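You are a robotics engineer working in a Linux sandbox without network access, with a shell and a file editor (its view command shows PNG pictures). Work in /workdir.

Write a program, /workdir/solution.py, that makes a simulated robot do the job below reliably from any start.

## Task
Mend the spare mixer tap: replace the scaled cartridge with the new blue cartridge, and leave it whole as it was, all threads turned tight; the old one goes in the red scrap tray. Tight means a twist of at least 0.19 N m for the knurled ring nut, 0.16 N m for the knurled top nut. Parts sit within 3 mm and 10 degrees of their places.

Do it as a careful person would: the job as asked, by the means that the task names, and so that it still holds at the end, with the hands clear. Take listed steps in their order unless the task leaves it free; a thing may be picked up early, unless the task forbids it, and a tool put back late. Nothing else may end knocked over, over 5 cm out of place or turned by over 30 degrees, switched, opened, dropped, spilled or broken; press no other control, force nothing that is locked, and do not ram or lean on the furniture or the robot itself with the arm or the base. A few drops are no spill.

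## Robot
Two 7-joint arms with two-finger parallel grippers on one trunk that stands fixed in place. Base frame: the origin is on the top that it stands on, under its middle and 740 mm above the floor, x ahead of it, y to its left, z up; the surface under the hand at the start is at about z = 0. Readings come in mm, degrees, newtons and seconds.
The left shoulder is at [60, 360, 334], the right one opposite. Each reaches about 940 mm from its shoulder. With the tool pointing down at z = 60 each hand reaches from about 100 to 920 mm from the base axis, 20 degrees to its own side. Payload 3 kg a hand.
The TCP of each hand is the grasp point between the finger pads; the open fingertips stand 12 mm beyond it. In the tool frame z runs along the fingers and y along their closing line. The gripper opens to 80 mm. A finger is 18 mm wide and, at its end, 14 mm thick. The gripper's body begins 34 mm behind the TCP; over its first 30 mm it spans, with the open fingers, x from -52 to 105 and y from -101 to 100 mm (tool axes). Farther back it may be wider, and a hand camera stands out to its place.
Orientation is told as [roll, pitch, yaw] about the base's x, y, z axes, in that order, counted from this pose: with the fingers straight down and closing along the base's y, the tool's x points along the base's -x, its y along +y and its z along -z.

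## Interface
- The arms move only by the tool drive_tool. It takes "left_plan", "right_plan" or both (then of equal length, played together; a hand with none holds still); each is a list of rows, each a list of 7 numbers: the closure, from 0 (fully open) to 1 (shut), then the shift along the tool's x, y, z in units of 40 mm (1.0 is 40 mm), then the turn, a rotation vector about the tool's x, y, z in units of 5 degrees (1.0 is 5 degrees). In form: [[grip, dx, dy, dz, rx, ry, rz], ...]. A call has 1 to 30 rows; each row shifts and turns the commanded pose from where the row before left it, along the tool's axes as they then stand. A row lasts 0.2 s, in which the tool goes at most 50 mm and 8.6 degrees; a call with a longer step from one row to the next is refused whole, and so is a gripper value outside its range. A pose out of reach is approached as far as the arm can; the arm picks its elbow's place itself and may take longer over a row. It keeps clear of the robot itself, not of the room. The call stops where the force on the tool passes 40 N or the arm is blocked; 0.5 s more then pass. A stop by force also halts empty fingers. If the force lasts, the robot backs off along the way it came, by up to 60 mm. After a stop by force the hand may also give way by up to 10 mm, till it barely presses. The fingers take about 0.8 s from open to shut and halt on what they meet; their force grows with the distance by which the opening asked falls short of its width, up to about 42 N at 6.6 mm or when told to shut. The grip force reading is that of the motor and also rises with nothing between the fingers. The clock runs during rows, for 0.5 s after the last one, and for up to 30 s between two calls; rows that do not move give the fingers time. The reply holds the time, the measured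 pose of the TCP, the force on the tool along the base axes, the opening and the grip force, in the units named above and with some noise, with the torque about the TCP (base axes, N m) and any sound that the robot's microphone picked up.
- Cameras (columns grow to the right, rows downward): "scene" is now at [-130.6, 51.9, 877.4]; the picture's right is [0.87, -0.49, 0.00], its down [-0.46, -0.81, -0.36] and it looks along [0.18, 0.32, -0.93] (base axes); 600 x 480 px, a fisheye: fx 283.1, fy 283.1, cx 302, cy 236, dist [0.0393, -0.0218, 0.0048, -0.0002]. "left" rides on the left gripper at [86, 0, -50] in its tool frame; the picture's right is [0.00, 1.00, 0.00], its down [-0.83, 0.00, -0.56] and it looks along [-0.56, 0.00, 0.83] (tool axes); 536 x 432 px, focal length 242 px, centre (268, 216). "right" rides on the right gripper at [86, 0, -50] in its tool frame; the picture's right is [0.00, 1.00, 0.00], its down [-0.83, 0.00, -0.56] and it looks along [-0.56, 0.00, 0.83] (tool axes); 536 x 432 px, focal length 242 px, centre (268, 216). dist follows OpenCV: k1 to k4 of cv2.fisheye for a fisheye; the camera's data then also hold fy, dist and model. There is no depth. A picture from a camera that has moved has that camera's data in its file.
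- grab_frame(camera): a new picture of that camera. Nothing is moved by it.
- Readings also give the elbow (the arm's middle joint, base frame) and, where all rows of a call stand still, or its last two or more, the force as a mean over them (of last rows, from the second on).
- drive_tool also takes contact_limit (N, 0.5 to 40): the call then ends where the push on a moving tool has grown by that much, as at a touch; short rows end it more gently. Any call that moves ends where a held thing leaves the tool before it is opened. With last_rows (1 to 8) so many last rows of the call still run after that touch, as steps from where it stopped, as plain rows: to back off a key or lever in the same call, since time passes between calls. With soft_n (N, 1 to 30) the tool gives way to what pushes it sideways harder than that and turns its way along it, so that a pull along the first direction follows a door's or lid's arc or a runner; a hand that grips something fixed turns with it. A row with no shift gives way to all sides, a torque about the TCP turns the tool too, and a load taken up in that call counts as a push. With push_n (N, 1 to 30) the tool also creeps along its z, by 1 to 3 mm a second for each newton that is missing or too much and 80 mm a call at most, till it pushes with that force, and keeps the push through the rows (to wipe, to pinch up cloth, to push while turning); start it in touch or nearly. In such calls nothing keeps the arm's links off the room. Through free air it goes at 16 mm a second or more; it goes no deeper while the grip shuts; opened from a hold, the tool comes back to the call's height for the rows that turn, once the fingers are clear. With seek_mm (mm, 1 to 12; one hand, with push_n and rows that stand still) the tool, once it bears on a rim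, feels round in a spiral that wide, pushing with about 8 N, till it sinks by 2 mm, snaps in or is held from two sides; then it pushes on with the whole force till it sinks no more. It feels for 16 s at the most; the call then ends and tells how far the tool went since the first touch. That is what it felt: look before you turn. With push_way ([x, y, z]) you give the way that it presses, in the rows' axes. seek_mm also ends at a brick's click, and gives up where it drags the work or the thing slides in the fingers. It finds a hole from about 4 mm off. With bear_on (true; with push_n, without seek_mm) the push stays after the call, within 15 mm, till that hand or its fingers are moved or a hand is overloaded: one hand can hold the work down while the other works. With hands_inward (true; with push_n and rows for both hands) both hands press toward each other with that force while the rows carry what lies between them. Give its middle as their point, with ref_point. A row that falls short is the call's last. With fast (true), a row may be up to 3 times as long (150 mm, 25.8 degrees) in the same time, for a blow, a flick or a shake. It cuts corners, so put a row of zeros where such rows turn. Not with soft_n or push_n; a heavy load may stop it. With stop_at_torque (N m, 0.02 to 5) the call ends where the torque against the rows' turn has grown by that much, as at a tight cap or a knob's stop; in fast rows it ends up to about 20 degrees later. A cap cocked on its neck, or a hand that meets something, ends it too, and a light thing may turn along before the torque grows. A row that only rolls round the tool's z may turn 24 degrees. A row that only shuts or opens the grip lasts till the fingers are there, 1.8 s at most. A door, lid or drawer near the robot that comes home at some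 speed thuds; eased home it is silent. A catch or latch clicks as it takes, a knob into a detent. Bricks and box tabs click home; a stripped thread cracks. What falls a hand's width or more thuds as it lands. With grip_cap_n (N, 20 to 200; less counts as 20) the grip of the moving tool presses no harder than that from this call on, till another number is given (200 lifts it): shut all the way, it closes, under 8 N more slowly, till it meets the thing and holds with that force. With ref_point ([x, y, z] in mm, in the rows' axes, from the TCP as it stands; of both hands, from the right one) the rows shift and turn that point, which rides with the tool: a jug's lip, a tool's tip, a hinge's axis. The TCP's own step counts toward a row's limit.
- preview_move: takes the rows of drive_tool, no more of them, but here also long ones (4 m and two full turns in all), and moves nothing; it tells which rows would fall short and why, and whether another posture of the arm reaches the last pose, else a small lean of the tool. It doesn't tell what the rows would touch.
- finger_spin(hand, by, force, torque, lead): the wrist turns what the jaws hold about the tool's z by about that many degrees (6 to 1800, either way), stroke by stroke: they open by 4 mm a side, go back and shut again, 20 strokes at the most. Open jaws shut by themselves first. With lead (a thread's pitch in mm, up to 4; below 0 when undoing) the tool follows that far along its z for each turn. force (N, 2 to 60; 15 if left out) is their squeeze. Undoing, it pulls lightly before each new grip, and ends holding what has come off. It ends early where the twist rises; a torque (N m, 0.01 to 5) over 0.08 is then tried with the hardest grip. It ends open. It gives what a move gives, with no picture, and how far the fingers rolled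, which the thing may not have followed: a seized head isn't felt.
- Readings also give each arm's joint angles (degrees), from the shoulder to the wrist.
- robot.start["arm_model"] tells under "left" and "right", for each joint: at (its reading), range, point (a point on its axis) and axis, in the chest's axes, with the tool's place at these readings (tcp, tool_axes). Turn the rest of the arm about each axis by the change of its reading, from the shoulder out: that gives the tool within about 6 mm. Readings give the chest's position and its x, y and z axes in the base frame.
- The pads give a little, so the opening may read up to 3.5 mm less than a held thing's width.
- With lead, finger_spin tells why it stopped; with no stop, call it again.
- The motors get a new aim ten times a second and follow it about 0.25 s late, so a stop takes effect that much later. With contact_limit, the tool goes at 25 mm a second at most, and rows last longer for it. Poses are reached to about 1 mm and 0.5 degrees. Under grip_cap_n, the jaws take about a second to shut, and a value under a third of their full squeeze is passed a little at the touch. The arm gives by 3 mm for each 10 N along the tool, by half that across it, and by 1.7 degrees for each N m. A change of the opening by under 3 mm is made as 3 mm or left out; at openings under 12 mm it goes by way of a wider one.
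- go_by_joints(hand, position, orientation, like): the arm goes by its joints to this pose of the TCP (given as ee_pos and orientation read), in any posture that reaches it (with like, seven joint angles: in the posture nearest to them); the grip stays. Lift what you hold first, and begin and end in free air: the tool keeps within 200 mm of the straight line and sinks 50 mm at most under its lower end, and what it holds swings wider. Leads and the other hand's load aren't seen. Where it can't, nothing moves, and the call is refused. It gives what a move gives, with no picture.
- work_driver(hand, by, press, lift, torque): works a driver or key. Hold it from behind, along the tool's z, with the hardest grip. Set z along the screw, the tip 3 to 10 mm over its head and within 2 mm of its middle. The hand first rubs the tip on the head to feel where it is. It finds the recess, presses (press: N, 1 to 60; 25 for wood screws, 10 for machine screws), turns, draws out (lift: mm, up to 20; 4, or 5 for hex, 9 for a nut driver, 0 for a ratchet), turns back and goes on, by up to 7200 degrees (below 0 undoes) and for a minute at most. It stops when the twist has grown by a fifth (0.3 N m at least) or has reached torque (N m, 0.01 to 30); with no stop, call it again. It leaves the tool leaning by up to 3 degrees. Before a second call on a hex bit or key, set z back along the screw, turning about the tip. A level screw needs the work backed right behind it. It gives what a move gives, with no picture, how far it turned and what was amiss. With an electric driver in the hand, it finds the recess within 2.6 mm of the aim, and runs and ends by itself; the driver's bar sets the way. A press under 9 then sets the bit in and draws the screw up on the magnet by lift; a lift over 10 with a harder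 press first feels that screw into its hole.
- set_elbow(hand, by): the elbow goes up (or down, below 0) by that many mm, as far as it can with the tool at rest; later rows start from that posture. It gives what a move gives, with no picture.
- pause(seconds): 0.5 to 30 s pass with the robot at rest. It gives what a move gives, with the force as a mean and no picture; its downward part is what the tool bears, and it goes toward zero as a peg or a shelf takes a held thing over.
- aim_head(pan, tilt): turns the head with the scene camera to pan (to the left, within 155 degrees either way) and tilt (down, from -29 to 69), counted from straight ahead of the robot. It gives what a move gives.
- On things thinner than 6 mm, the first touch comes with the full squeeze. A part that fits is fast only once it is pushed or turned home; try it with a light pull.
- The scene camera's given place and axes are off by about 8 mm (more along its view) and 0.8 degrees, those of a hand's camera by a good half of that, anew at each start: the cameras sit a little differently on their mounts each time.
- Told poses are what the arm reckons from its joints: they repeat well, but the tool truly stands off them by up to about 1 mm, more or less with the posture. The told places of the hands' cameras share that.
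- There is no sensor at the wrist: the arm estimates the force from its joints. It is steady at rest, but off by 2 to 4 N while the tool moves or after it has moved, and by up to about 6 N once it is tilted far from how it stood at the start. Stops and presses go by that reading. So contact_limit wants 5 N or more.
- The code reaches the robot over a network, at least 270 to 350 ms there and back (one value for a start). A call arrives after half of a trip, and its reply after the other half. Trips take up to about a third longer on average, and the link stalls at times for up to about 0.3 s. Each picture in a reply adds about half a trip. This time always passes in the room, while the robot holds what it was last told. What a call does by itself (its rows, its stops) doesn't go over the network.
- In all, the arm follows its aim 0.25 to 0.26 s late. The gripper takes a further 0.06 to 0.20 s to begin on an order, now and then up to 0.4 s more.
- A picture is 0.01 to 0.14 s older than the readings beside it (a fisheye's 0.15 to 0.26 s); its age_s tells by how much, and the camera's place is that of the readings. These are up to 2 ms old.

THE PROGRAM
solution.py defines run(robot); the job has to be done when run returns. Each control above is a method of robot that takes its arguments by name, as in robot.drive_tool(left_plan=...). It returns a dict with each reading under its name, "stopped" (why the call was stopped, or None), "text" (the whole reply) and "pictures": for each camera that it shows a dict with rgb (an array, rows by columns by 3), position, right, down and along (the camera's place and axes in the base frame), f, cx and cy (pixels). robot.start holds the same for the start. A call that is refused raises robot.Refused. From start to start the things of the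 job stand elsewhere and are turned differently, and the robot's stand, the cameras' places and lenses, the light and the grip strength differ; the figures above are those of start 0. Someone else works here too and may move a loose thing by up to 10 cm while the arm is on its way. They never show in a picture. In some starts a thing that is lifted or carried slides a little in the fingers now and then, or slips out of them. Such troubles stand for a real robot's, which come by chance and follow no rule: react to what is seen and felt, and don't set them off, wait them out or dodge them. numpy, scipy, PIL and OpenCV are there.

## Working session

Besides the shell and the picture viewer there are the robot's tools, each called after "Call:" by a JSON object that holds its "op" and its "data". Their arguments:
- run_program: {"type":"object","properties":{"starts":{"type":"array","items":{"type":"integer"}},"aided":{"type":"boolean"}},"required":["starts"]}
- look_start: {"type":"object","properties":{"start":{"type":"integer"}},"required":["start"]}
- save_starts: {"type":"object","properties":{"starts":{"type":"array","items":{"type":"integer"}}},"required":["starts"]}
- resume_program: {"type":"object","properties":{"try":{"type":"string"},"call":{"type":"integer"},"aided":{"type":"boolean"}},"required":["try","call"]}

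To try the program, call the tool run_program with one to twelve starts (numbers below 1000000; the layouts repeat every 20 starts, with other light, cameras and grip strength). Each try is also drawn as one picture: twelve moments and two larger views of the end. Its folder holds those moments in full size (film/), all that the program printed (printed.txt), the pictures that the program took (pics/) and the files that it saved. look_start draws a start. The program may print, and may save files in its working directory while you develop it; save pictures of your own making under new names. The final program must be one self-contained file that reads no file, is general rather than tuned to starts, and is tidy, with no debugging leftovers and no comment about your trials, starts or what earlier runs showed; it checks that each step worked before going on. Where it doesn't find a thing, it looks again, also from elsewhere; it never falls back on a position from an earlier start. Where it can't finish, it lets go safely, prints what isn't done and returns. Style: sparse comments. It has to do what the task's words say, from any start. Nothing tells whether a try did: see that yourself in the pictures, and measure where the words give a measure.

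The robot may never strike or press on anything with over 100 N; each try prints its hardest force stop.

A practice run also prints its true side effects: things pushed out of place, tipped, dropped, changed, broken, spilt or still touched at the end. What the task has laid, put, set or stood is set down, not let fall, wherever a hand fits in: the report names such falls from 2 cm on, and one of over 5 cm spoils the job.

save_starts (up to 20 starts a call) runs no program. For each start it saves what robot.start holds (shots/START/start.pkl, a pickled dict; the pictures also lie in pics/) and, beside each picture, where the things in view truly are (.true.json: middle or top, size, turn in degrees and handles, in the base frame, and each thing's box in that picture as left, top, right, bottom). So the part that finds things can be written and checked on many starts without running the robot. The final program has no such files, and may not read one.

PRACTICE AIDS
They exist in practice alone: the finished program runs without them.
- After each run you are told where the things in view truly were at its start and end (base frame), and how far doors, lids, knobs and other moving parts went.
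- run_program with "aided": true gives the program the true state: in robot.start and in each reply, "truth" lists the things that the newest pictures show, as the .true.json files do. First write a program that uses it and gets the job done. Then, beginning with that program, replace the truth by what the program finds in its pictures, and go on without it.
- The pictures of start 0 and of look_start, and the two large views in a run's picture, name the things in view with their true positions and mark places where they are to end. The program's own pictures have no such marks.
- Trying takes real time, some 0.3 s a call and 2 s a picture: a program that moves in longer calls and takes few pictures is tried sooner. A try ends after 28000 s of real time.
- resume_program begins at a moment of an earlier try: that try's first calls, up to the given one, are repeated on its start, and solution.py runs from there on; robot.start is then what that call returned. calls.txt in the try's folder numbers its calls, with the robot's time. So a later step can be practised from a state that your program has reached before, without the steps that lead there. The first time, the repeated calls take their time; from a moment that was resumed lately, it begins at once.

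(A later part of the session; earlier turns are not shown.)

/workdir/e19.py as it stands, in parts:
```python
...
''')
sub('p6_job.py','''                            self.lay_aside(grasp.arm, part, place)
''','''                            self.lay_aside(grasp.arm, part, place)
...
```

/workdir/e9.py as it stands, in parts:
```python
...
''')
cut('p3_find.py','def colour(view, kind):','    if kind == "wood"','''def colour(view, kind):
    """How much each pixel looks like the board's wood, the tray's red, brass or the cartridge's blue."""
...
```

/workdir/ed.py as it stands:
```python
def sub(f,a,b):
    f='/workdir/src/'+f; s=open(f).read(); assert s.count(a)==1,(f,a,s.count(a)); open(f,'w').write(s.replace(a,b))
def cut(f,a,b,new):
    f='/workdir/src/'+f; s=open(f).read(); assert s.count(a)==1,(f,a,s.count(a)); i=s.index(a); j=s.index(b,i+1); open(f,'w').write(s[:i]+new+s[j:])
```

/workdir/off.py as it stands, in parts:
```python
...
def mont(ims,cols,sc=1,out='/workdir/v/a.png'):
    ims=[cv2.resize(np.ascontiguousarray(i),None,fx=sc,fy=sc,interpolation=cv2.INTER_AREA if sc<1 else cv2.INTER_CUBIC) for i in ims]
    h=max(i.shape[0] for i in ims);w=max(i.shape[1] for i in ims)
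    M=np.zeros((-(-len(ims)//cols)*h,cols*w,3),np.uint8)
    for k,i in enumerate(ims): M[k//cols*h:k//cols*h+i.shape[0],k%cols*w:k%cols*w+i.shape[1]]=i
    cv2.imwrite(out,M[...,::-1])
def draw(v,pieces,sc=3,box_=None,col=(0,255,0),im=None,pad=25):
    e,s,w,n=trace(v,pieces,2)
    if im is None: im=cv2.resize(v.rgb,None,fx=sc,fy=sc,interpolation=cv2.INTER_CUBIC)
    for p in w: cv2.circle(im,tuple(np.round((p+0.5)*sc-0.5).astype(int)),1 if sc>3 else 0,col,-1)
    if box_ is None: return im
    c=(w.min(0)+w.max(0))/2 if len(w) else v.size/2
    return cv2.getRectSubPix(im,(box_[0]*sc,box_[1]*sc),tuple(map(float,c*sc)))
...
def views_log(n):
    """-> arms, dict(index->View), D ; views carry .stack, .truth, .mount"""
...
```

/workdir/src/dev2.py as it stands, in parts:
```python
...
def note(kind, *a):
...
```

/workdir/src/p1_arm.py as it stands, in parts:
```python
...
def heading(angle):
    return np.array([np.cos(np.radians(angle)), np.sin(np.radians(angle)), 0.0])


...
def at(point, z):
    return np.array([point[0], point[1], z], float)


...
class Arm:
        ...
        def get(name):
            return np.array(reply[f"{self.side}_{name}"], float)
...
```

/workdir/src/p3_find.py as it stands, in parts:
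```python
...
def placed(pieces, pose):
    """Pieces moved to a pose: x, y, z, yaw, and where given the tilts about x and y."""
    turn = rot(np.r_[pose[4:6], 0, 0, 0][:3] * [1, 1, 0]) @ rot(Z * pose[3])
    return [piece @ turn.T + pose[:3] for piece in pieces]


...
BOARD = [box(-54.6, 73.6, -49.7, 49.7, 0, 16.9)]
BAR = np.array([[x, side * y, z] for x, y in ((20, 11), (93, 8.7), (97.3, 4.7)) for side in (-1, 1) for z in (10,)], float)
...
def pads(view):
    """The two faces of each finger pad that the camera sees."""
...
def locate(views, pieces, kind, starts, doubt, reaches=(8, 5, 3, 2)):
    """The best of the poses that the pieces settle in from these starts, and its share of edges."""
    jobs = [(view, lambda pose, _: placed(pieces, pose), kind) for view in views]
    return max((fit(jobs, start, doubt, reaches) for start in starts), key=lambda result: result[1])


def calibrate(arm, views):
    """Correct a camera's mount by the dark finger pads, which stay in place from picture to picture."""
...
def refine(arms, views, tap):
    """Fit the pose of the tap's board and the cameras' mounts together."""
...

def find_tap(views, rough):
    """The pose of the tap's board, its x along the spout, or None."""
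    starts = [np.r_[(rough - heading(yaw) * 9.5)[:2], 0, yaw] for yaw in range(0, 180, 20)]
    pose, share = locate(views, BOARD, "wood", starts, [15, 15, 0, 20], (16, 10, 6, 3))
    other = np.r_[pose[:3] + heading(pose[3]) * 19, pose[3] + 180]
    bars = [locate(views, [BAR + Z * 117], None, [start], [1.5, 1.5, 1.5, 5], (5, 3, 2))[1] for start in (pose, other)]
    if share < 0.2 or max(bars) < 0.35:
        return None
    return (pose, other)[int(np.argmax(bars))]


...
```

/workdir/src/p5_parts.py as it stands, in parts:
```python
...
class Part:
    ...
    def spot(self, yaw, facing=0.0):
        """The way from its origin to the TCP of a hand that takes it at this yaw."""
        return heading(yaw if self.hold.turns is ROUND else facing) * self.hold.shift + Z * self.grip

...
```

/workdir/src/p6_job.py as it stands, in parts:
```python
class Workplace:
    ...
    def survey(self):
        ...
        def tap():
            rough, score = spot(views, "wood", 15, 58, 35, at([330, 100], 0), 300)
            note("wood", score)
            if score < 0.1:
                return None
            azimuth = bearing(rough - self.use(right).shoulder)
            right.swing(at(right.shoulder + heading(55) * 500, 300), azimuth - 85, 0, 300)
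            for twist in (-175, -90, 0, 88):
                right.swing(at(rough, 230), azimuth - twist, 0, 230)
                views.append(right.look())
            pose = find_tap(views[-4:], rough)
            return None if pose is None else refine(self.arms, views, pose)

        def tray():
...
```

```bash
cd /workdir && cat > t53.py <<'E'
from off import *
A,V,D=views_log('050_start1026')
ids=[i for i,v in V.items() if 'tap/look' in v.stack]
print(ids)
for k in range(0,len(ids),4):
  vs=[V[i] for i in ids[k:k+4]]
  for v in V.values():
    if v.i<=vs[-1].i: v.arm.mount=v.mount
  print(vs[0].mount)
  allv=[v for i,v in V.items() if i<45]
  rough,score=spot(allv,"wood",15,58,35,at([330,100],0),300)
  print(rough,score)
  starts = [np.r_[(rough - heading(yaw) * 9.5)[:2], 0, yaw] for yaw in range(0, 180, 20)]
  pose, share = locate(vs, BOARD, "wood", starts, [15, 15, 0, 20], (16, 10, 6, 3))
  other = np.r_[pose[:3] + heading(pose[3]) * 19, pose[3] + 180]
  print(pose,share)
  for start in (pose,other): print(locate(vs, [BAR + Z * 117], None, [start], [1.5, 1.5, 1.5, 5], (5, 3, 2)))
  if k==0:
    ims=[draw(v,placed(BOARD+[BAR+Z*117],pose),2,(330,260)) for v in vs]
    mont(ims,2)
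    break
print(D['start'].get('truth'))
E
python3 t53.py
```

```text
[47, 50, 53, 56, 66, 69, 72, 75, 85, 88, 91, 94, 112, 115, 118, 121, 139, 142, 145, 148, 164, 167, 170, 173]
[ 0.  -2.5  9.3  0.1  0.2  0.5]
[290.  44.   0.] 0.37707680463790894
[278.8  47.7   0.   89.6] 0.17080649733543396
(array([279.3,  48.1,  -0.6,  89.4]), 0.3698571026325226)
(array([279.3,  66.1,   0.6, 268.1]), 0.10452451556921005)
[{'name': 'blue cartridge', 'centre': [180.0, 105.0, 36.0], 'size': [35.0, 38.0, 72.0], 'yaw': -81.0, 'tilt': 0, 'foot_top_z': [0.0, 72.0]}, {'name': 'loose chrome lever', 'centre': [282.0, 85.0, 125.0], 'size': [117.0, 38.0, 16.0], 'yaw': -90.0, 'tilt': 0, 'foot_top_z': [117.0, 133.0]}, {'name': 'chrome dome', 'centre': [282.0, 45.0, 103.0], 'size': [51.0, 51.0, 27.0], 'yaw': -90.0, 'tilt': 0, 'foot_top_z': [89.0, 116.0]}, {'name': 'knurled top nut', 'centre': [282.0, 45.0, 141.0], 'size': [24.0, 24.0, 15.0], 'yaw': -90.0, 'tilt': 0, 'foot_top_z': [133.0, 148.0]}, {'name': 'mend scrap', 'top': [282.0, 285.0, 4.0], 'size': [109.0, 89.0], 'yaw': -90.0}, {'name': 'vent tube', 'centre': [462.0, -93.0, 51.0], 'size': [34.0, 34.0, 93.0], 'yaw': 90.0, 'tilt': 0, 'foot_top_z': [4.0, 97.0]}, {'name': 'vent tube', 'centre': [462.0, -155.0, 51.0], 'size': [34.0, 34.0, 93.0], 'yaw': 90.0, 'tilt': 0, 'foot_top_z': [4.0, 97.0]}, {'name': 'tap leaflet', 'centre': [613.0, 240.0, 133.0], 'size': [420.0, 193.0, 265.0], 'yaw': -93.0, 'tilt': 0, 'foot_top_z': [0.0, 265.0]}, {'name': 'vent tube', 'centre': [462.0, -217.0, 51.0], 'size': [34.0, 34.0, 93.0], 'yaw': 90.0, 'tilt': 0, 'foot_top_z': [4.0, 97.0]}, {'name': 'red scrap tray', 'centre': [282.0, 285.0, 13.0], 'size': [115.0, 95.0, 25.0], 'yaw': -90.0, 'tilt': 0, 'foot_top_z': [0.0, 25.0]}, {'name': 'pan support', 'centre': [347.0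, 600.0, 22.0], 'size': [141.0, 141.0, 44.0], 'yaw': -70.0, 'tilt': 0, 'foot_top_z': [0.0, 44.0]}, {'name': 'vent stand', 'centre': [462.0, -155.0, 23.0], 'size': [170.0, 45.0, 45.0], 'yaw': -90.0, 'tilt': 0, 'foot_top_z': [0.0, 45.0]}]
```

View /workdir/v/a.png

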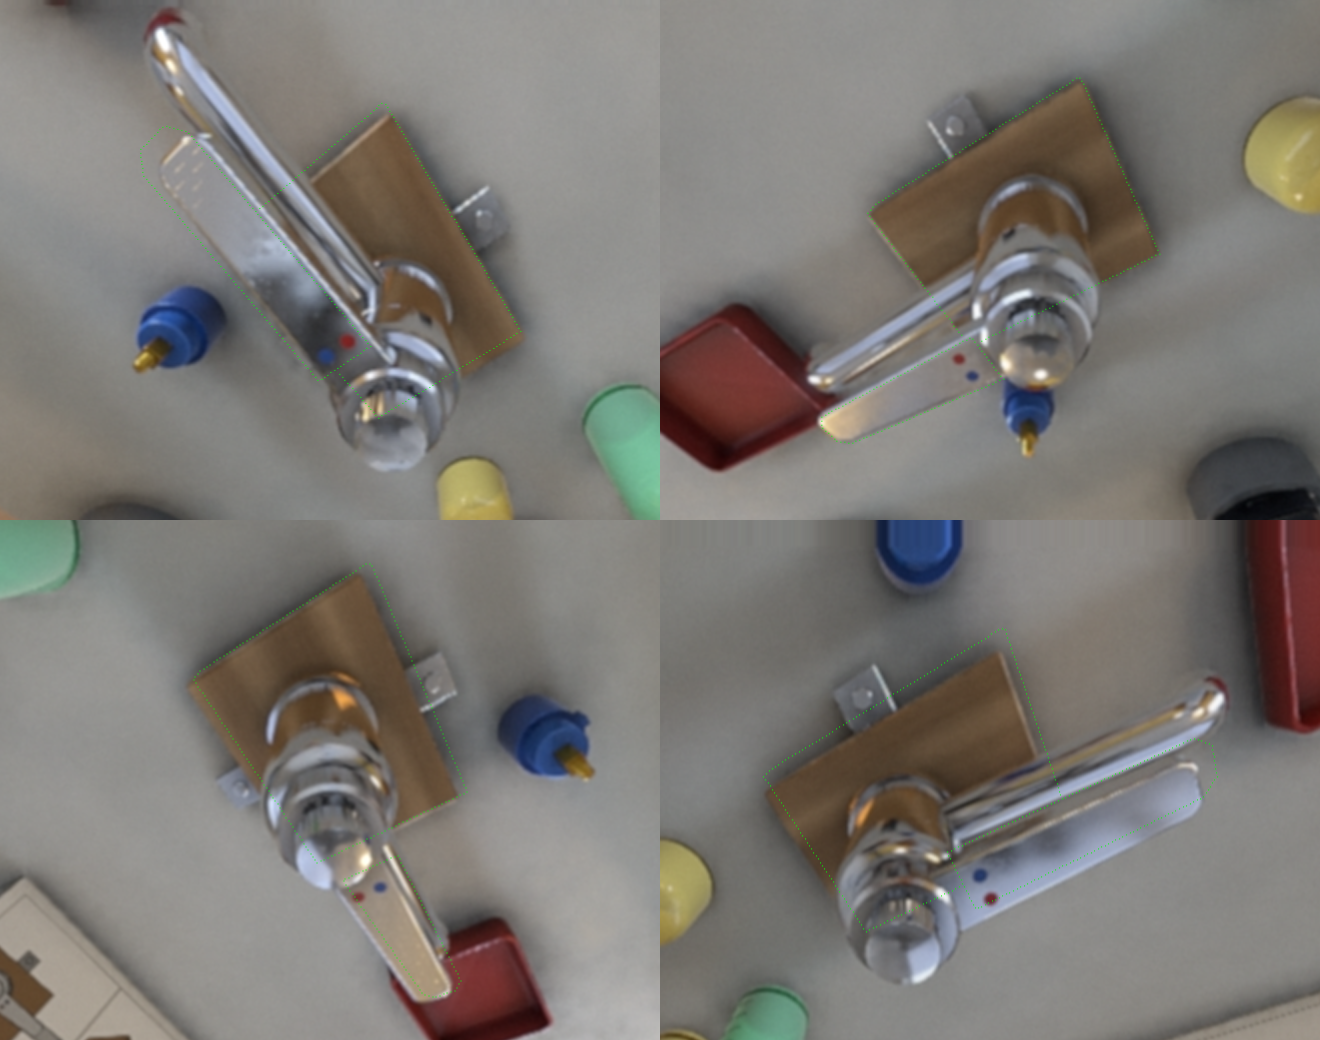

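```bash
cd /workdir && cat > t54.py <<'E'
from off import *
A,V,D=views_log('050_start1026')
ids=[i for i,v in V.items() if 'tap/look' in v.stack]
vs=[V[i] for i in ids[:4]]
for v in V.values():
    if v.i<=vs[-1].i: v.arm.mount=v.mount
A['left'].mount=[v for v in V.values() if v.arm is A['left']][-1].mount
print({k:a.mount for k,a in A.items()})
allv=[V[i] for i in (2,8,14,20,26,34,40)]
rough,score=spot(allv,"wood",15,58,35,at([330,100],0),300)
starts = [np.r_[(rough - heading(yaw) * 9.5)[:2], 0, yaw] for yaw in range(0, 180, 20)]
pose, share = locate(vs, BOARD, "wood", starts, [15, 15, 0, 20], (16, 10, 6, 3))
ims=[draw(v,pads(v),2) for v in (V[2],V[40])]
arms=[A['left'],A['right']]
for k in range(3):
    pose=refine(arms,allv+vs,pose); print(pose,[a.mount for a in arms], locate(vs,BOARD,'wood',[pose],[1,1,0,1],(3,))[1], locate(vs, [BAR + Z * 117], None, [pose], [1.5, 1.5, 1.5, 5], (5, 3, 2)))
ims+=[draw(v,pads(v),2) for v in (V[2],V[40])]
mont([i[200:,:] for i in ims],2,0.75)
E
python3 t54.py
```

```text
{'left': array([-2.3, -1.8,  1.6,  0. , -0.1, -0.1]), 'right': array([ 0. , -2.5,  9.3,  0.1,  0.2,  0.5])}
[282.   44.5  -0.   89.9] [array([-2.2, -2.1,  1.8, -0.2, -0.2, -0.1]), array([-0.5, -1. ,  8.4,  1.2,  0.4,  0.4])] 0.3340636193752289 (array([282.7,  44.7,  -0.3,  90.2]), 0.6590303778648376)
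[282.   44.4  -0.   90. ] [array([-2. , -2.1,  1.8, -0.2, -0.2, -0.1]), array([-0.5, -0.9,  8.4,  1.3,  0.4,  0.4])] 0.3344654440879822 (array([282.7,  44.7,  -0.4,  90.2]), 0.6690382957458496)
[282.   44.4  -0.1  90. ] [array([-2. , -2.2,  1.8, -0.2, -0.2, -0. ]), array([-0.5, -0.9,  8.4,  1.3,  0.4,  0.4])] 0.33508604764938354 (array([282.7,  44.7,  -0.4,  90.2]), 0.6690444350242615)
```

View /workdir/v/a.png

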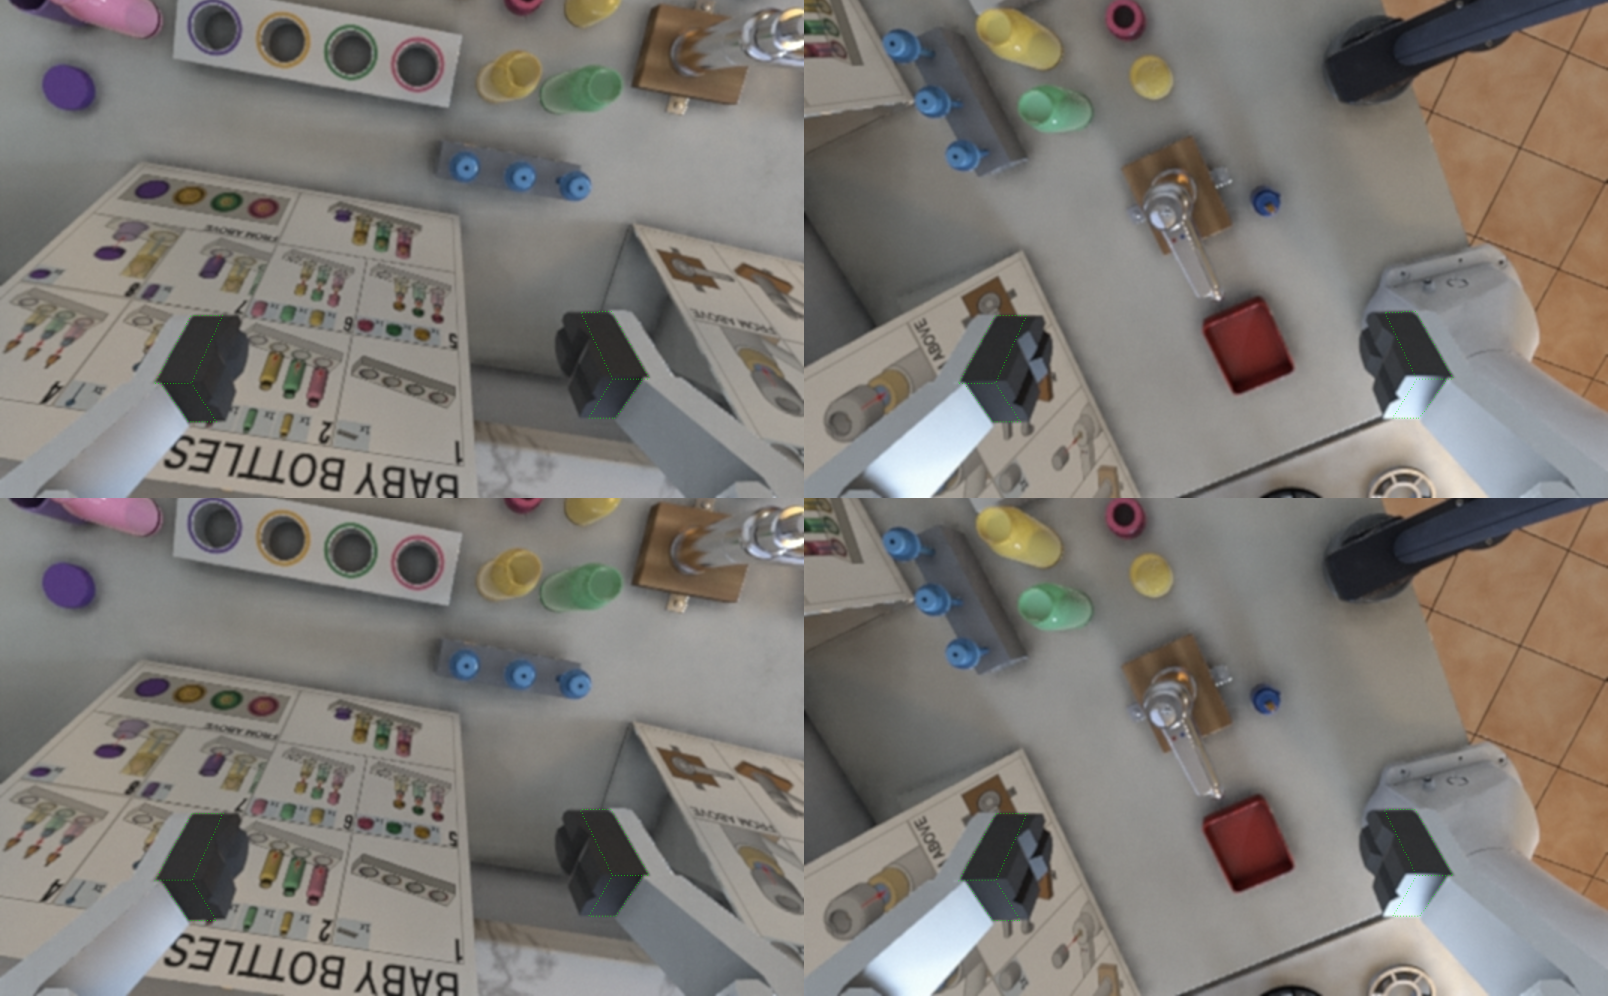

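```bash
cd /workdir && cat > e20.py <<'E'
from ed import *
sub('p3_find.py','''def find_tap(views, rough):
    """The pose of the tap's board, its x along the spout, or None."""
    starts = [np.r_[(rough - heading(yaw) * 9.5)[:2], 0, yaw] for yaw in range(0, 180, 20)]
    pose, share = locate(views, BOARD, "wood", starts, [15, 15, 0, 20], (16, 10, 6, 3))
    other = np.r_[pose[:3] + heading(pose[3]) * 19, pose[3] + 180]
    bars = [locate(views, [BAR + Z * 117], None, [start], [1.5, 1.5, 1.5, 5], (5, 3, 2))[1] for start in (pose, other)]
    if share < 0.2 or max(bars) < 0.35:
        return None
    return (pose, other)[int(np.argmax(bars))]
''','''def find_tap(arms, views, close, rough):
    """The pose of the tap's board, its x along the spout, or None; a find also corrects the cameras' mounts."""
    mounts = [arm.mount for arm in arms]
    starts = [np.r_[(rough - heading(yaw) * 9.5)[:2], 0, yaw] for yaw in range(0, 180, 20)]
    pose = refine(arms, views, locate(close, BOARD, "wood", starts, [15, 15, 0, 20], (16, 10, 6, 3))[0])
    pose, share = locate(close, BOARD, "wood", [pose], [2, 2, 0, 2], (3, 2))
    other = np.r_[pose[:3] + heading(pose[3]) * 19, pose[3] + 180]
    bars = [locate(close, [BAR + Z * 117], None, [start], [1.5, 1.5, 1.5, 5], (5, 3, 2))[1] for start in (pose, other)]
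    note("tapfit", share, str(bars))
    if share > 0.2 and max(bars) > 0.35:
        return refine(arms, views, (pose, other)[int(np.argmax(bars))])
    for arm, mount in zip(arms, mounts):
        arm.mount = mount
    return None
''')
sub('p6_job.py','''            pose = find_tap(views[-4:], rough)
            return None if pose is None else refine(self.arms, views, pose)
''','''            return find_tap(self.arms, views, views[-4:], rough)
''')
E
python3 e20.py; cat src/dev2.py
cat > t55.py <<'E'
from off import *
import off
out=[]
def nt(*a): out.append(a)
off.note=nt
for d in sorted(glob.glob('runs/04[6-9]_*')+glob.glob('runs/050_*'))[int(sys.argv[1])::2]:
  n=d.split('/')[1]
  try:
    A,V,D=views_log(n)
  except Exception as e: print(n,'ERR',e); continue
  ids=[i for i,v in V.items() if 'tap/look' in v.stack][:4]
  if len(ids)<4: continue
  arms=[A['left'],A['right']]
  st=[v for i,v in V.items() if i<ids[0]][::2]
  vs=[V[i] for i in ids]
  for a in arms: a.mount=np.zeros(6); calibrate(a,st)
  rough,score=spot(st,"wood",15,58,35,at([330,100],0),300)
  t=time.time(); pose=find_tap(arms,st+vs,vs,rough)
  tr=[t for t in D['start']['truth'] if t['name']=='chrome dome']
  print(n,round(time.time()-t,1),np.round(out[-1][1],2),[round(x,2) for x in eval(out[-1][2])],pose,tr[0]['centre'][:2] if tr else '',A['right'].mount,A['left'].mount,flush=True)
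E
(python3 t55.py 0 > /tmp/a0.txt 2>&1 & python3 t55.py 1 > /tmp/a1.txt 2>&1; wait); sort /tmp/a0.txt /tmp/a1.txt
```

```text
TN = {'top nut': 'knurled top nut', 'lever': 'loose chrome lever', 'dome': 'chrome dome', 'ring nut': 'knurled ring nut', 'old cartridge': 'scaled cartridge', 'new cartridge': 'blue cartridge'}
NOTES = []
def _truth(name):
    for e in reversed(JOB[0].robot.log):
        if e['call'] == 'grab_frame':
            return next((t for t in e['reply'].get('truth', []) if t['name'] == name), None)
def _foot(part):
    t = _truth(TN[part.name])
    if not t: return None
    c = np.array(t['centre'], float)
    if part.name == 'lever': c -= heading(t['yaw'] + 180) * 40
    if 'cartridge' in part.name: c -= heading(t['yaw'] - 90) * 1.5
    return c, t['yaw'], t['tilt']
def _extra(r): return ' | '.join(l for l in r['text'].split('\n') if l and not l.startswith(('left_', 'right_', 'chest', 'head', 'clock', 'left joints', 'right joints', 'stops so')))
def note(kind, *a):
    f = lambda x: np.round(np.array(x, float), 1)
    if kind == 'spy':
        part, views, found = a; t = _foot(part)
        s = f"{part.name} v{len(views)} " + ' '.join(f"{e[0]:.2f}p{e[2]}" + (f"e{f((e[1][:2] - t[0][:2]))}" if t else '') for e in found[:3]) + (f" moved{gap(t[0], part.pose):.0f} tilt{t[2]}" if t else ' notruth')
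    elif kind in ('bar', 'lug'):
        part, views, pose, share = a; t = _foot(part)
        s = f"{pose[3]:.0f} err {wrap(pose[3] - t[1] - (180 if kind == 'bar' else -90)) if t else 999:.0f} {share:.2f}"
    elif kind in ('hold', 'carry', 'dropped'):
        part, arm = a; txt = _extra(arm.reply) if kind == 'dropped' else ''
        View(JOB[0].robot.grab_frame(camera=arm.side)["pictures"][arm.side], arm); t = _foot(part)
        s = f"{part.name} {arm.side[0]} at{f(arm.p)} lean{arm.lean:.0f} w{arm.opening:.1f} " + (f"inhand{f(arm.R.T @ (t[0] - arm.p))} tilt{t[2]} " if t else '') + txt
    elif kind == 'down':
        part, arm, p = a; s = f"{part.name} {arm.p[2] - p[2]:.1f}"
    elif kind in ('lower', 'seek', 'press'):
        part, arm = a; s = f"{part.name} h{arm.p[2] - part.hang - part.rest:.1f} d{f(arm.p[:2] - JOB[0].axis[:2])} F{f(arm.force)} " + (_extra(arm.reply) if kind != 'lower' else '')
    elif kind == 'tray':
        views, pose, old, score, share = a; t = _truth('red scrap tray') or _truth('mend scrap')
        s = f"v{len(views)} shift{gap(pose, old):.0f} err{f(pose[:2] - t['centre'][:2]) if t else ''} {score:.2f} {share:.2f}"
    else:
        s = ' '.join(str(np.round(x, 2)) if not isinstance(x, str) else x for x in a)
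    NOTES.append(f"{len(JOB[0].robot.log)} {kind} {s}")
    open('notes.txt', 'w').write('\n'.join(NOTES) + '\n')
046_start180 ERR [Errno 2] No such file or directory: '/workdir/runs/046_start180/log.pkl'
047_start170 1.6 0.39 [0.72, 0.14] [232.   94.4   0.1  89.8] [232.0, 95.0] [ 1.   0.6  7.6 -0.2  0.1 -0.1] [ 2.1  2.1 11.3  0.2 -0.1 -0.1]
047_start173 1.6 0.42 [0.85, 0.14] [282.4 345.2  -0.   89.9] [282.0, 345.0] [-0.1  2.4  0.6  0.5  0.2 -0.3] [-1.7  3.1  2.   0.1 -0.9 -0.1]
047_start180 1.5 0.39 [0.83, 0.14] [232.1  -5.1   0.1  90. ] [232.0, -5.0] [ 4.6  1.6  3.8 -0.4  0.1  0.2] [-1.8 -0.1  1.8 -0.5 -0.   0. ]
047_start183 1.6 0.43 [0.8, 0.17] [282.1  45.3   0.1  90. ] [282.0, 45.0] [ 2.4  4.6  1.1 -0.4  0.2 -0.1] [3.5 1.1 0.8 0.5 0.3 0.1]
047_start184 1.9 0.32 [0.74, 0.15] [281.6  95.5   0.1  90. ] [282.0, 95.0] [ 2.3 -4.3 -7.7  0.2 -0.1 -0.2] [ 0.4  3.9 -8.4  0.2  0.1  0.3]
047_start185 1.8 0.38 [0.81, 0.16] [282.2  45.    0.   90.1] [282.0, 45.0] [ 1.3 -0.9  3.7  0.2  0.9 -0.3] [ 1.6 -2.5 12.7 -0.4  0.8 -0.4]
047_start186 1.8 0.34 [0.65, 0.11] [282.1  44.5   0.   90. ] [282.0, 45.0] [-0.9 -2.5  5.9  0.5  0.5  0.2] [ 4.1 -2.  -2.1  0.1 -0.   0.1]
047_start187 1.9 0.5 [0.85, 0.18] [282.2 344.9  -0.   90. ] [282.0, 345.0] [-8.   3.9 -6.4  0.   0.1  0.2] [-3.3 -3.8  7.5 -0.4 -0.2 -0.5]
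047_start188 1.7 0.41 [0.83, 0.17] [231.7  45.2   0.2  89.9] [232.0, 45.0] [ 0.7  2.5 -9.  -0.1 -0.1  0.1] [ 3.  -4.8  0.5  0.4  0.  -0.1]
047_start189 1.6 0.45 [0.8, 0.23] [282.   45.    0.1  90. ] [282.0, 45.0] [-0.2  0.1 -0.9  0.3  0.   0.7] [-1.5  0.3 -8.8  0.   0.1 -0.6]
047_start190 1.6 0.45 [0.8, 0.2] [231.4  95.1  -0.1  90. ] [232.0, 95.0] [ 1.3 -1.1  3.8  0.2  0.6  0.2] [  1.5   0.8 -10.2   0.   -0.   -0.1]
047_start193 1.7 0.46 [0.82, 0.16] [282.2 345.4   0.2  89.9] [282.0, 345.0] [ 3.7  0.4 11.2  0.5  0.2  0.2] [ 1.6 -1.2  2.7 -0.3 -0.1  0.3]
048_start1000 1.7 0.38 [0.69, 0.14] [231.5  -5.8   0.1  89.9] [232.0, -5.0] [-0.1  0.2 -4.  -0.2 -0.3 -0.7] [-0.6 -0.8 -4.8 -0.3 -0.1 -0.2]
048_start1002 1.7 0.47 [0.82, 0.2] [281.7 345.    0.1  89.9] [282.0, 345.0] [ 0.4 -2.7  2.1  0.4 -0.2  0.1] [ 1.3  3.5 -1.   0.4 -0.  -0.2]
048_start1003 1.8 0.37 [0.6, 0.14] [281.6  43.9  -0.2  90. ] [282.0, 45.0] [-1.4  5.1  1.  -0.2 -0.2 -0. ] [ 3.7 -2.6 -2.3  0.1 -0.1  0.3]
048_start1004 1.7 0.46 [0.82, 0.22] [282.4  95.3  -0.1  90.1] [282.0, 95.0] [ 1.4 -3.8  1.  -0.1  0.4  0.3] [ 4.2  0.7  2.5  0.  -0.4  0.3]
048_start1007 1.5 0.46 [0.83, 0.19] [281.7 345.4   0.1  90. ] [282.0, 345.0] [-1.4 -0.3  4.9  0.  -0.   0.2] [-5.5  1.1  3.   0.4 -0.1  0. ]
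048_start1008 1.6 0.38 [0.72, 0.18] [231.5  44.9   0.1  89.9] [232.0, 45.0] [-0.4 -1.9  0.9 -0.3 -0.1  0.5] [-2.4  1.7  0.8  0.   0.1 -0. ]
048_start1010 1.7 0.38 [0.69, 0.17] [232.4  95.    0.1  90.1] [232.0, 95.0] [ 2.5 -0.7 -1.4 -0.8  0.1  0.2] [ 2.  -5.8  2.7  0.4  0.4  0.1]
048_start1013 1.5 0.39 [0.72, 0.11] [281.9 344.7  -0.   89.9] [282.0, 345.0] [-2.  -1.3 13.4 -0.1  0.2  0. ] [ 2.6 -2.   5.7  0.4  0.  -0.1]
048_start1015 1.6 0.44 [0.8, 0.18] [281.7  95.1   0.1  89.9] [282.0, 95.0] [-0.3  3.3 -0.2  0.3 -0.2  0.2] [1.9 1.6 8.2 0.4 0.2 0.2]
048_start1017 1.8 0.37 [0.6, 0.16] [281.8  44.8   0.1  90. ] [282.0, 45.0] [ 4.8  3.4 -6.3  0.3 -0.2 -0.4] [ 4.   2.8  1.1  0.2 -0.2 -0.2]
048_start1018 1.4 0.37 [0.76, 0.15] [232.1  -4.5   0.1  90.1] [232.0, -5.0] [ 2.4  1.6 -8.5  0.1 -0.2 -0.1] [-2.  -3.3  0.5 -0.3  0.2 -0.4]
048_start187 1.6 0.5 [0.81, 0.2] [282.2 344.9  -0.1  90. ] [282.0, 345.0] [-8.   4.  -6.4  0.   0.1  0.3] [-3.1 -3.8  7.5 -0.4 -0.3 -0.5]
049_start1020 1.8 0.37 [0.74, 0.17] [231.4  -6.1   0.   90.1] [232.0, -5.0] [ 0.1 -5.3 -2.9 -0.2 -0.2 -0.1] [-4.1 -0.1 -7.  -0.1  0.  -0.1]
049_start1022 1.7 0.51 [0.8, 0.19] [281.6 345.4   0.1  90. ] [282.0, 345.0] [ 0.7 -2.1  4.1  0.1 -0.   0.2] [ 0.  -2.   3.6 -0.1  0.4  0.3]
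049_start1024 1.9 0.46 [0.8, 0.21] [280.8  93.2  -0.   89.8] [282.0, 95.0] [ 3.  -2.7 -2.5  0.1 -0.2 -0.1] [ 4.7 -0.6  8.3  0.3 -0.1  0. ]
049_start1028 1.7 0.45 [0.81, 0.18] [232.   44.3   0.1  89.9] [232.0, 45.0] [ 1.5  1.1 14.1  0.2 -0.2  0.1] [-1.8  0.1  1.5  0.3 -0.   0.1]
050_start1007 1.6 0.47 [0.8, 0.17] [281.7 345.1   0.2  90. ] [282.0, 345.0] [-1.5 -0.3  4.9  0.  -0.   0.2] [-5.4  1.1  3.   0.5 -0.1  0. ]
050_start1021 1.8 0.42 [0.8, 0.16] [281.6  44.6   0.2  89.8] [282.0, 45.0] [ 4.   3.7  8.7  0.1 -0.4  0.7] [ 0.2 -3.6 -1.4 -0.1  0.  -0.2]
050_start1025 2.0 0.45 [0.8, 0.22] [282.3  44.7   0.1  90.1] [282.0, 45.0] [ 2.4 -0.3  2.7  0.3 -0.3  0.2] [-4.6  0.3 -7.8  0.2  0.1 -0.1]
050_start1026 2.3 0.34 [0.66, 0.13] [282.   44.4  -0.   90. ] [282.0, 45.0] [-0.5 -0.9  8.4  1.3  0.4  0.4] [-2.  -2.1  1.8 -0.2 -0.2 -0.1]
050_start1027 2.0 0.39 [0.61, 0.13] [281.6 345.9   0.   89.9] [282.0, 345.0] [-6.5 -2.1  3.1 -0.  -0.1 -0.4] [-0.4 -0.6  2.   0.3 -0.1 -0.1]
050_start1029 1.6 0.44 [0.84, 0.22] [282.1  45.5   0.2  89.9] [282.0, 45.0] [ 0.9 -4.5  0.4  0.2  0.2 -0.4] [ 0.7 -1.8  5.5 -0.2 -0.  -0.4]
050_start1031 1.5 0.47 [0.83, 0.19] [282.3  44.6   0.1  89.9] [282.0, 45.0] [-1.3  0.7  1.3  0.2 -0.2 -0.3] [ 2.  -1.4 -1.5  0.1 -0.1 -0.4]
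050_start1032 1.6 0.48 [0.8, 0.22] [281.6  45.5   0.2  89.9] [282.0, 45.0] [ 1.9 -1.9  2.6  0.5  0.3  0. ] [ 2.1  1.5 -1.4  0.2  0.4 -0.1]
050_start1033 1.4 0.45 [0.78, 0.16] [282.2 345.3   0.   89.9] [282.0, 345.0] [-3.9 -1.4  4.5  0.3  0.   0.7] [ 0.2 -3.8  7.2  0.1  0.1 -0.1]
050_start1038 1.6 0.28 [0.74, 0.14] [232.1  -5.4   0.1  90.1] [232.0, -5.0] [ 2.2 -1.8 -0.1  0.1 -0.5 -0. ] [ 0.5 -3.4  1.6 -0.6  0.1 -0.3]
050_start1040 1.3 0.4 [0.79, 0.16] [230.7  -5.9   0.1  90. ] [232.0, -5.0] [ 6.2  0.3  5.6  0.3 -0.5  0.5] [ 0.7 -0.1 -1.2  0.3 -0.5 -0.2]
050_start1042 1.6 0.44 [0.76, 0.13] [282.8 345.8  -0.   90. ] [282.0, 345.0] [ 0.2 -1.   7.4 -0.1 -0.7  0.1] [-3.9 -3.  -3.6 -0.  -0.  -0.1]
```

```bash
cd /workdir && python3 - <<'E'
from ed import *
sub('p3_find.py','if share > 0.2 and max(bars) > 0.35:','if share > 0.12 and max(bars) > 0.35:')
E
./b.sh dev1.py dev2.py; cat b.sh; cat src/p1_arm.py
```

```text
2022 ../solution.py
#!/bin/bash
cd /workdir; ./mk.sh $(cd src; ls p[0-9]*.py) "$@"
"""Mend the mixer tap: take it apart, swap the cartridge, and screw it together again."""
from collections import namedtuple
from contextlib import suppress
from functools import partial
from itertools import islice, product

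import cv2
import numpy as np
from scipy import ndimage
from scipy.signal import fftconvolve
from scipy.spatial import cKDTree
from scipy.spatial.transform import Rotation

X, Y, Z = np.eye(3)
FLIP = np.diag([-1.0, 1.0, -1.0])


class Failed(Exception):
    """A step that could not be done."""


class Dropped(Failed):
    """The held part has left the fingers."""


def rot(vector):
    """Rotation matrix of a rotation vector in degrees."""
    return cv2.Rodrigues(np.radians(np.asarray(vector, float)))[0]


def rotvec(matrix):
    return Rotation.from_matrix(matrix).as_rotvec(degrees=True)


def tool(yaw, lean=0.0):
    """Tool axes: fingers down, leant about the closing line (camera up), then turned."""
    return rot(Z * yaw) @ rot(Y * lean) @ FLIP


def wrap(angle, period=360.0):
    return (angle + period / 2) % period - period / 2


def bearing(vector):
    return float(np.degrees(np.arctan2(vector[1], vector[0])))


def heading(angle):
    return np.array([np.cos(np.radians(angle)), np.sin(np.radians(angle)), 0.0])


def unit(vector):
    return vector / np.linalg.norm(vector, axis=-1, keepdims=True)


def at(point, z):
    return np.array([point[0], point[1], z], float)


def gap(a, b):
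    return float(np.hypot(a[0] - b[0], a[1] - b[1]))


class Arm:
    """One arm: its readings, its commanded pose, its kinematics and its plain moves."""

    def __init__(self, robot, side):
        self.robot, self.side = robot, side
        model = robot.start["arm_model"][side]
        self.chest = np.array(robot.start["chest position"], float)
        self.model = {key: np.array(model[key], float) for key in ("at", "range", "point", "axis", "tcp", "tool_axes")}
        self.shoulder = self.chest + self.model["point"][0]
        self.sense = np.sign(self.model["axis"][0][2])
        self.read(robot.start)
        self.sync()
        self.closure = 0.0
        self.mount = np.zeros(6)
        self.pair = [self]
        self.load = None

    def read(self, reply):
        def get(name):
            return np.array(reply[f"{self.side}_{name}"], float)
        self.reply = reply
        self.p = get("ee_pos")
        self.R = Rotation.from_euler("xyz", get("orientation"), degrees=True).as_matrix() @ FLIP
        self.force, self.torque, self.q = get("wrist_force"), get("torque"), get("joint angles")
        self.opening = float(get("opening"))
        return reply

    def sync(self):
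        self.aim_p, self.aim_R = self.p.copy(), self.R.copy()

    @property
    def yaw(self):
        return bearing(self.aim_R[:, 1]) - 90

    @property
    def lean(self):
        return float(np.degrees(np.arcsin(np.clip(self.aim_R[2, 0], -1, 1))))

    def chain(self, q):
        R, t, axes, points = np.eye(3), self.chest, [], []
        for axis, point, angle in zip(self.model["axis"], self.model["point"], q - self.model["at"]):
            axes.append(R @ axis)
            points.append(R @ point + t)
            step = rot(axis * angle)
            R, t = R @ step, t + R @ (point - step @ point)
        return R @ self.model["tcp"] + t, R @ self.model["tool_axes"].T, np.array(axes), np.array(points)

    def outline(self):
        """Points along the arm from its foot to its forearm."""
        joints = self.chain(self.q)[3]
        ends = [at(self.shoulder, 40), joints[1], joints[2], joints[3], joints[4]]
        return np.concatenate([np.linspace(a, b, 8) for a, b in zip(ends, ends[1:])])

    def forearm(self, p, R):
        """Points under the bulging end of the forearm, with the tool at one place or at each of many."""
        side = unit(np.cross(unit((p - self.shoulder) * [1, 1, 0]) - Z, R[:, 2]))
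        ahead = np.cross(R[:, 2], side)
        middle = p - R[:, 2] * 210 - ahead * 88
        points = [middle + side * y + ahead * x - Z * z for y in (-70, -20, 30, 80, 130) for x, z in ((-50, 35), (0, 58), (50, 35))]
        return np.stack(points + [middle + side * y + ahead * 130 - Z * 45 for y in (-50, 0, 80)], -2)

    def cramped(self, p):
        """How much the arm lacks of easy room by the mast and the other shoulder, with the tool at one place or at each of many."""
        toward = unit((p - self.shoulder) * [1, 1, 0])
        beside = np.cross(Z, toward)
        mast = (130 - np.abs(beside @ self.shoulder)) * (toward @ self.shoulder < 0)
        shoulder = 90 - np.linalg.norm((p - toward * 88 + beside * 130 - self.shoulder * [1, -1, 1])[..., :2], axis=-1)
        return np.maximum(np.maximum(mast, 3 * shoulder), 0)

    def posture(self, p, yaw, lean=0.0, care=1.0):
        """Joint angles with the elbow up for a pose, or None where it is out of reach; care scales the margins."""
        azimuth, goal = bearing(p - self.shoulder), tool(yaw, lean)
        if gap(p - goal[:, 2] * 210, self.shoulder) > 825 - 15 * care:
            return None
        return self.solve(p, goal, azimuth, wrap(azimuth - yaw), care)

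    def solve(self, p, goal, azimuth, twist, care):
        q = np.array([azimuth * self.sense, 15, 0, 110, 0, 55, twist * self.sense])
        free = [0, 1, 3, 4, 5, 6]
        for _ in range(30):
            tcp, R, axes, points = self.chain(q)
            error = np.r_[(p - tcp) / 300, cv2.Rodrigues(goal @ R.T)[0].ravel()]
            if np.abs(error).max() < 2e-3:
                low, high = self.model["range"].T
                q[6] = wrap(q[6] - (low[6] + high[6]) / 2) + (low[6] + high[6]) / 2
                room = np.minimum(q - low, high - q) - care * np.array([6, 4, 0, 1.5, 6, 6, 20])
                # No picture shows the room to the right of the robot, so that elbow must not stand out.
                tucked = self.side == "left" or points[3, 1] > self.shoulder[1] - 75 + 15 * care
                return q if room.min() > 0 and q[3] > 25 + 10 * care and tucked else None
            J = np.c_[np.cross(axes, tcp - points) / 300, axes][free].T
            q[free] += np.clip(np.degrees(np.linalg.solve(J.T @ J + 1e-4 * np.eye(6), J.T @ error)), -25, 25)
        return None

    def check_load(self):
        part = self.load
        if part and self.opening < part.width / 2:
            part.pose, part.fallen, self.load = np.r_[at(self.p, 0), 0], True, None
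            self.drive(self.still(2))
            if self.opening > 3:
                # The jaws have caught it by a thinner piece: let go only where it stands.
                self.feel(at(self.p, 20), 3, 7)
                self.open(part.width + 14)
            raise Dropped(f"the {part.name} slipped out of the fingers")

    def drive(self, rows, **options):
        """Play rows; false where the robot stopped on the way."""
        for first in range(0, len(rows), 30):
            batch = [[float(v) for v in row] for row in rows[first:first + 30]]
            self.read(self.robot.drive_tool(**{f"{self.side}_plan": batch}, **options))
            for row in batch:
                self.aim_p = self.aim_p + self.aim_R @ row[1:4] * 40
                self.aim_R = self.aim_R @ rot(np.array(row[4:]) * 5)
            if self.reply["stopped"] or "push_n" in options or np.linalg.norm(self.aim_p - self.p) > 8:
                self.sync()
            self.check_load()
            if self.reply["stopped"]:
                return False
        return True

    def rows(self, poses, step=45.0):
        """Rows that lead from the commanded pose through the given ones."""
        p, R, rows = self.aim_p, self.aim_R, []
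        for goal_p, goal_R in poses:
            turn, shift = rotvec(R.T @ goal_R), goal_p - p
            only_roll = np.linalg.norm(shift) < 1e-3 and np.abs(turn[:2]).max() < 0.05
            if only_roll:
                turn[:2] = shift[:] = 0
            count = int(np.ceil(max(np.linalg.norm(shift) / step, np.linalg.norm(turn) / (23 if only_roll else 8.2)) - 1e-4))
            for i in range(count):
                rows.append([self.closure, *((R @ rot(turn * i / count)).T @ shift / count / 40), *(turn / count / 5)])
            p, R = goal_p, goal_R
        return rows

    def move(self, p, yaw=None, lean=None, step=45.0, **options):
        R = tool(self.yaw if yaw is None else yaw, self.lean if lean is None else lean)
        return self.drive(self.rows([(np.array(p, float), R)], step), **options)

    def settle(self, p, R, first=()):
        """Go to a pose in free air, by the rows first where given, and work off what the arm lacks of it."""
        for _ in range(3):
            self.drive((first or self.rows([(p, R)])) + self.still(3))
            if np.linalg.norm(self.p - p) < 0.6 and np.linalg.norm(rotvec(self.R.T @ R)) < 0.6:
                break
            self.sync()
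            first = ()

    def roll(self, angle, advance=0.0, step=23.0):
        """Rows that turn the tool about its own axis and follow a thread."""
        count = int(abs(angle) / step) + 1
        return [[self.closure, 0, 0, advance / count / 40, 0, 0, angle / count / 5]] * count

    def feel(self, p, step=1.5, limit=6.0):
        """Go gently toward p; true where something was touched on the way."""
        return not self.move(p, step=step, contact_limit=limit)

    def thrust(self, way, step=45.0, **options):
        """Go so far along the fingers; false where the robot stopped on the way."""
        return self.drive(self.rows([(self.aim_p + self.aim_R[:, 2] * way, self.aim_R)], step), **options)

    def push(self, rows, force, **options):
        """Play rows while pressing straight down."""
        return self.drive(rows, push_n=force, push_way=(self.aim_R.T @ -Z).tolist(), **options)

    def still(self, count=1):
        return [[self.closure, 0, 0, 0, 0, 0, 0]] * count

    def jaws(self, opening):
        """The row that opens or shuts the fingers."""
        self.closure = float(np.clip(1 - opening / 80, 0, 1))
        return self.still()

    def open(self, opening):
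        self.load = None
        self.drive(self.jaws(opening))

    def can(self, poses):
        """Whether the robot expects to get through these poses, clear of itself."""
        p, R, rows = self.aim_p, self.aim_R, []
        for goal_p, goal_R in poses[:-2][::len(poses) // 26 + 1] + poses[-2:]:
            rows.append([self.closure, *map(float, R.T @ (goal_p - p) / 40), *map(float, rotvec(R.T @ goal_R) / 5)])
            p, R = goal_p, goal_R
        return "fall short" not in self.robot.preview_move(**{f"{self.side}_plan": rows})["text"]

    def take_posture(self, q):
        p, R = self.chain(np.array(q, float))[:2]
        angles = Rotation.from_matrix(R @ FLIP).as_euler("xyz", degrees=True)
        self.read(self.robot.go_by_joints(hand=self.side, position=p.tolist(), orientation=angles.tolist(),
                                          like=[float(v) for v in q]))
        self.sync()
        self.check_load()

    def route(self, p, yaw, lean, turn_at=None):
        """Poses round the shoulder to a goal; the wrist turns at that share of the way, or else all along it."""
        q = self.posture(p, yaw, lean, 0.25)
        if q is None:
            raise Failed("a pose is out of reach")
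        first, last = (np.array([bearing(end - self.shoulder), gap(end, self.shoulder), end[2]]) for end in (self.aim_p, p))
        sweep, tip = last[0] - first[0], lean - self.lean
        turn = (self.q[6] - q[6]) * self.sense
        turn += wrap(yaw - self.yaw - sweep - turn)
        count = int(max(gap(self.aim_p, p), abs(np.radians(sweep)) * last[1]) / 40) + 1
        if turn_at is None:
            shares = [(way, way) for way in np.linspace(0, 1, max(count, int(np.hypot(turn + sweep, tip) / 8) + 1) + 1)]
        else:
            ways, split = np.linspace(0, 1, count + 1), round(turn_at * count)
            turns = np.linspace(0, 1, int(np.hypot(turn, tip) / (22 if abs(lean) + abs(tip) < 1 else 8)) + 2)
            shares = [(way, 0) for way in ways[:split]] + [(ways[split], t) for t in turns] + [(way, 1) for way in ways[split + 1:]]
        poses = []
        for way, turned in shares:
            azimuth, radius, z = first + (last - first) * way
            poses.append((at(self.shoulder + heading(azimuth) * radius, z),
                          tool(self.yaw + sweep * way + turn * turned, self.lean + tip * turned)))
        return poses

    def follow(self, poses):
        """Go through poses, slowly where the elbow has to give way to the robot itself."""
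        step = 20 if self.cramped(self.p) or self.cramped(poses[-1][0]) else 49
        if not self.drive(self.rows(poses, step)):
            return False
        if 4 <= np.linalg.norm(self.p - poses[-1][0]) < 15:
            self.settle(*poses[-1])
        return np.linalg.norm(self.p - poses[-1][0]) < 4

    def retrace(self, poses):
        """Go back along the poses that the arm has just followed part of the way."""
        off = [np.linalg.norm(p - self.p) + np.linalg.norm(rotvec(self.R.T @ R)) for p, R in poses]
        self.follow(poses[:max(int(np.argmin(off)), 1)][::-1])

    def swing(self, p, yaw, lean, height):
        """Go to a pose, all the way at this height at least."""
        poses = min(self.route(p, yaw, lean), self.route(p, yaw, lean, 0), key=len)
        return self.follow([(at(q, max(q[2], height)), R) for q, R in poses] + [(p, tool(yaw, lean))])

    def look(self):
        self.drive(self.still())
        return View(self.robot.grab_frame(camera=self.side)["pictures"][self.side], self)
```

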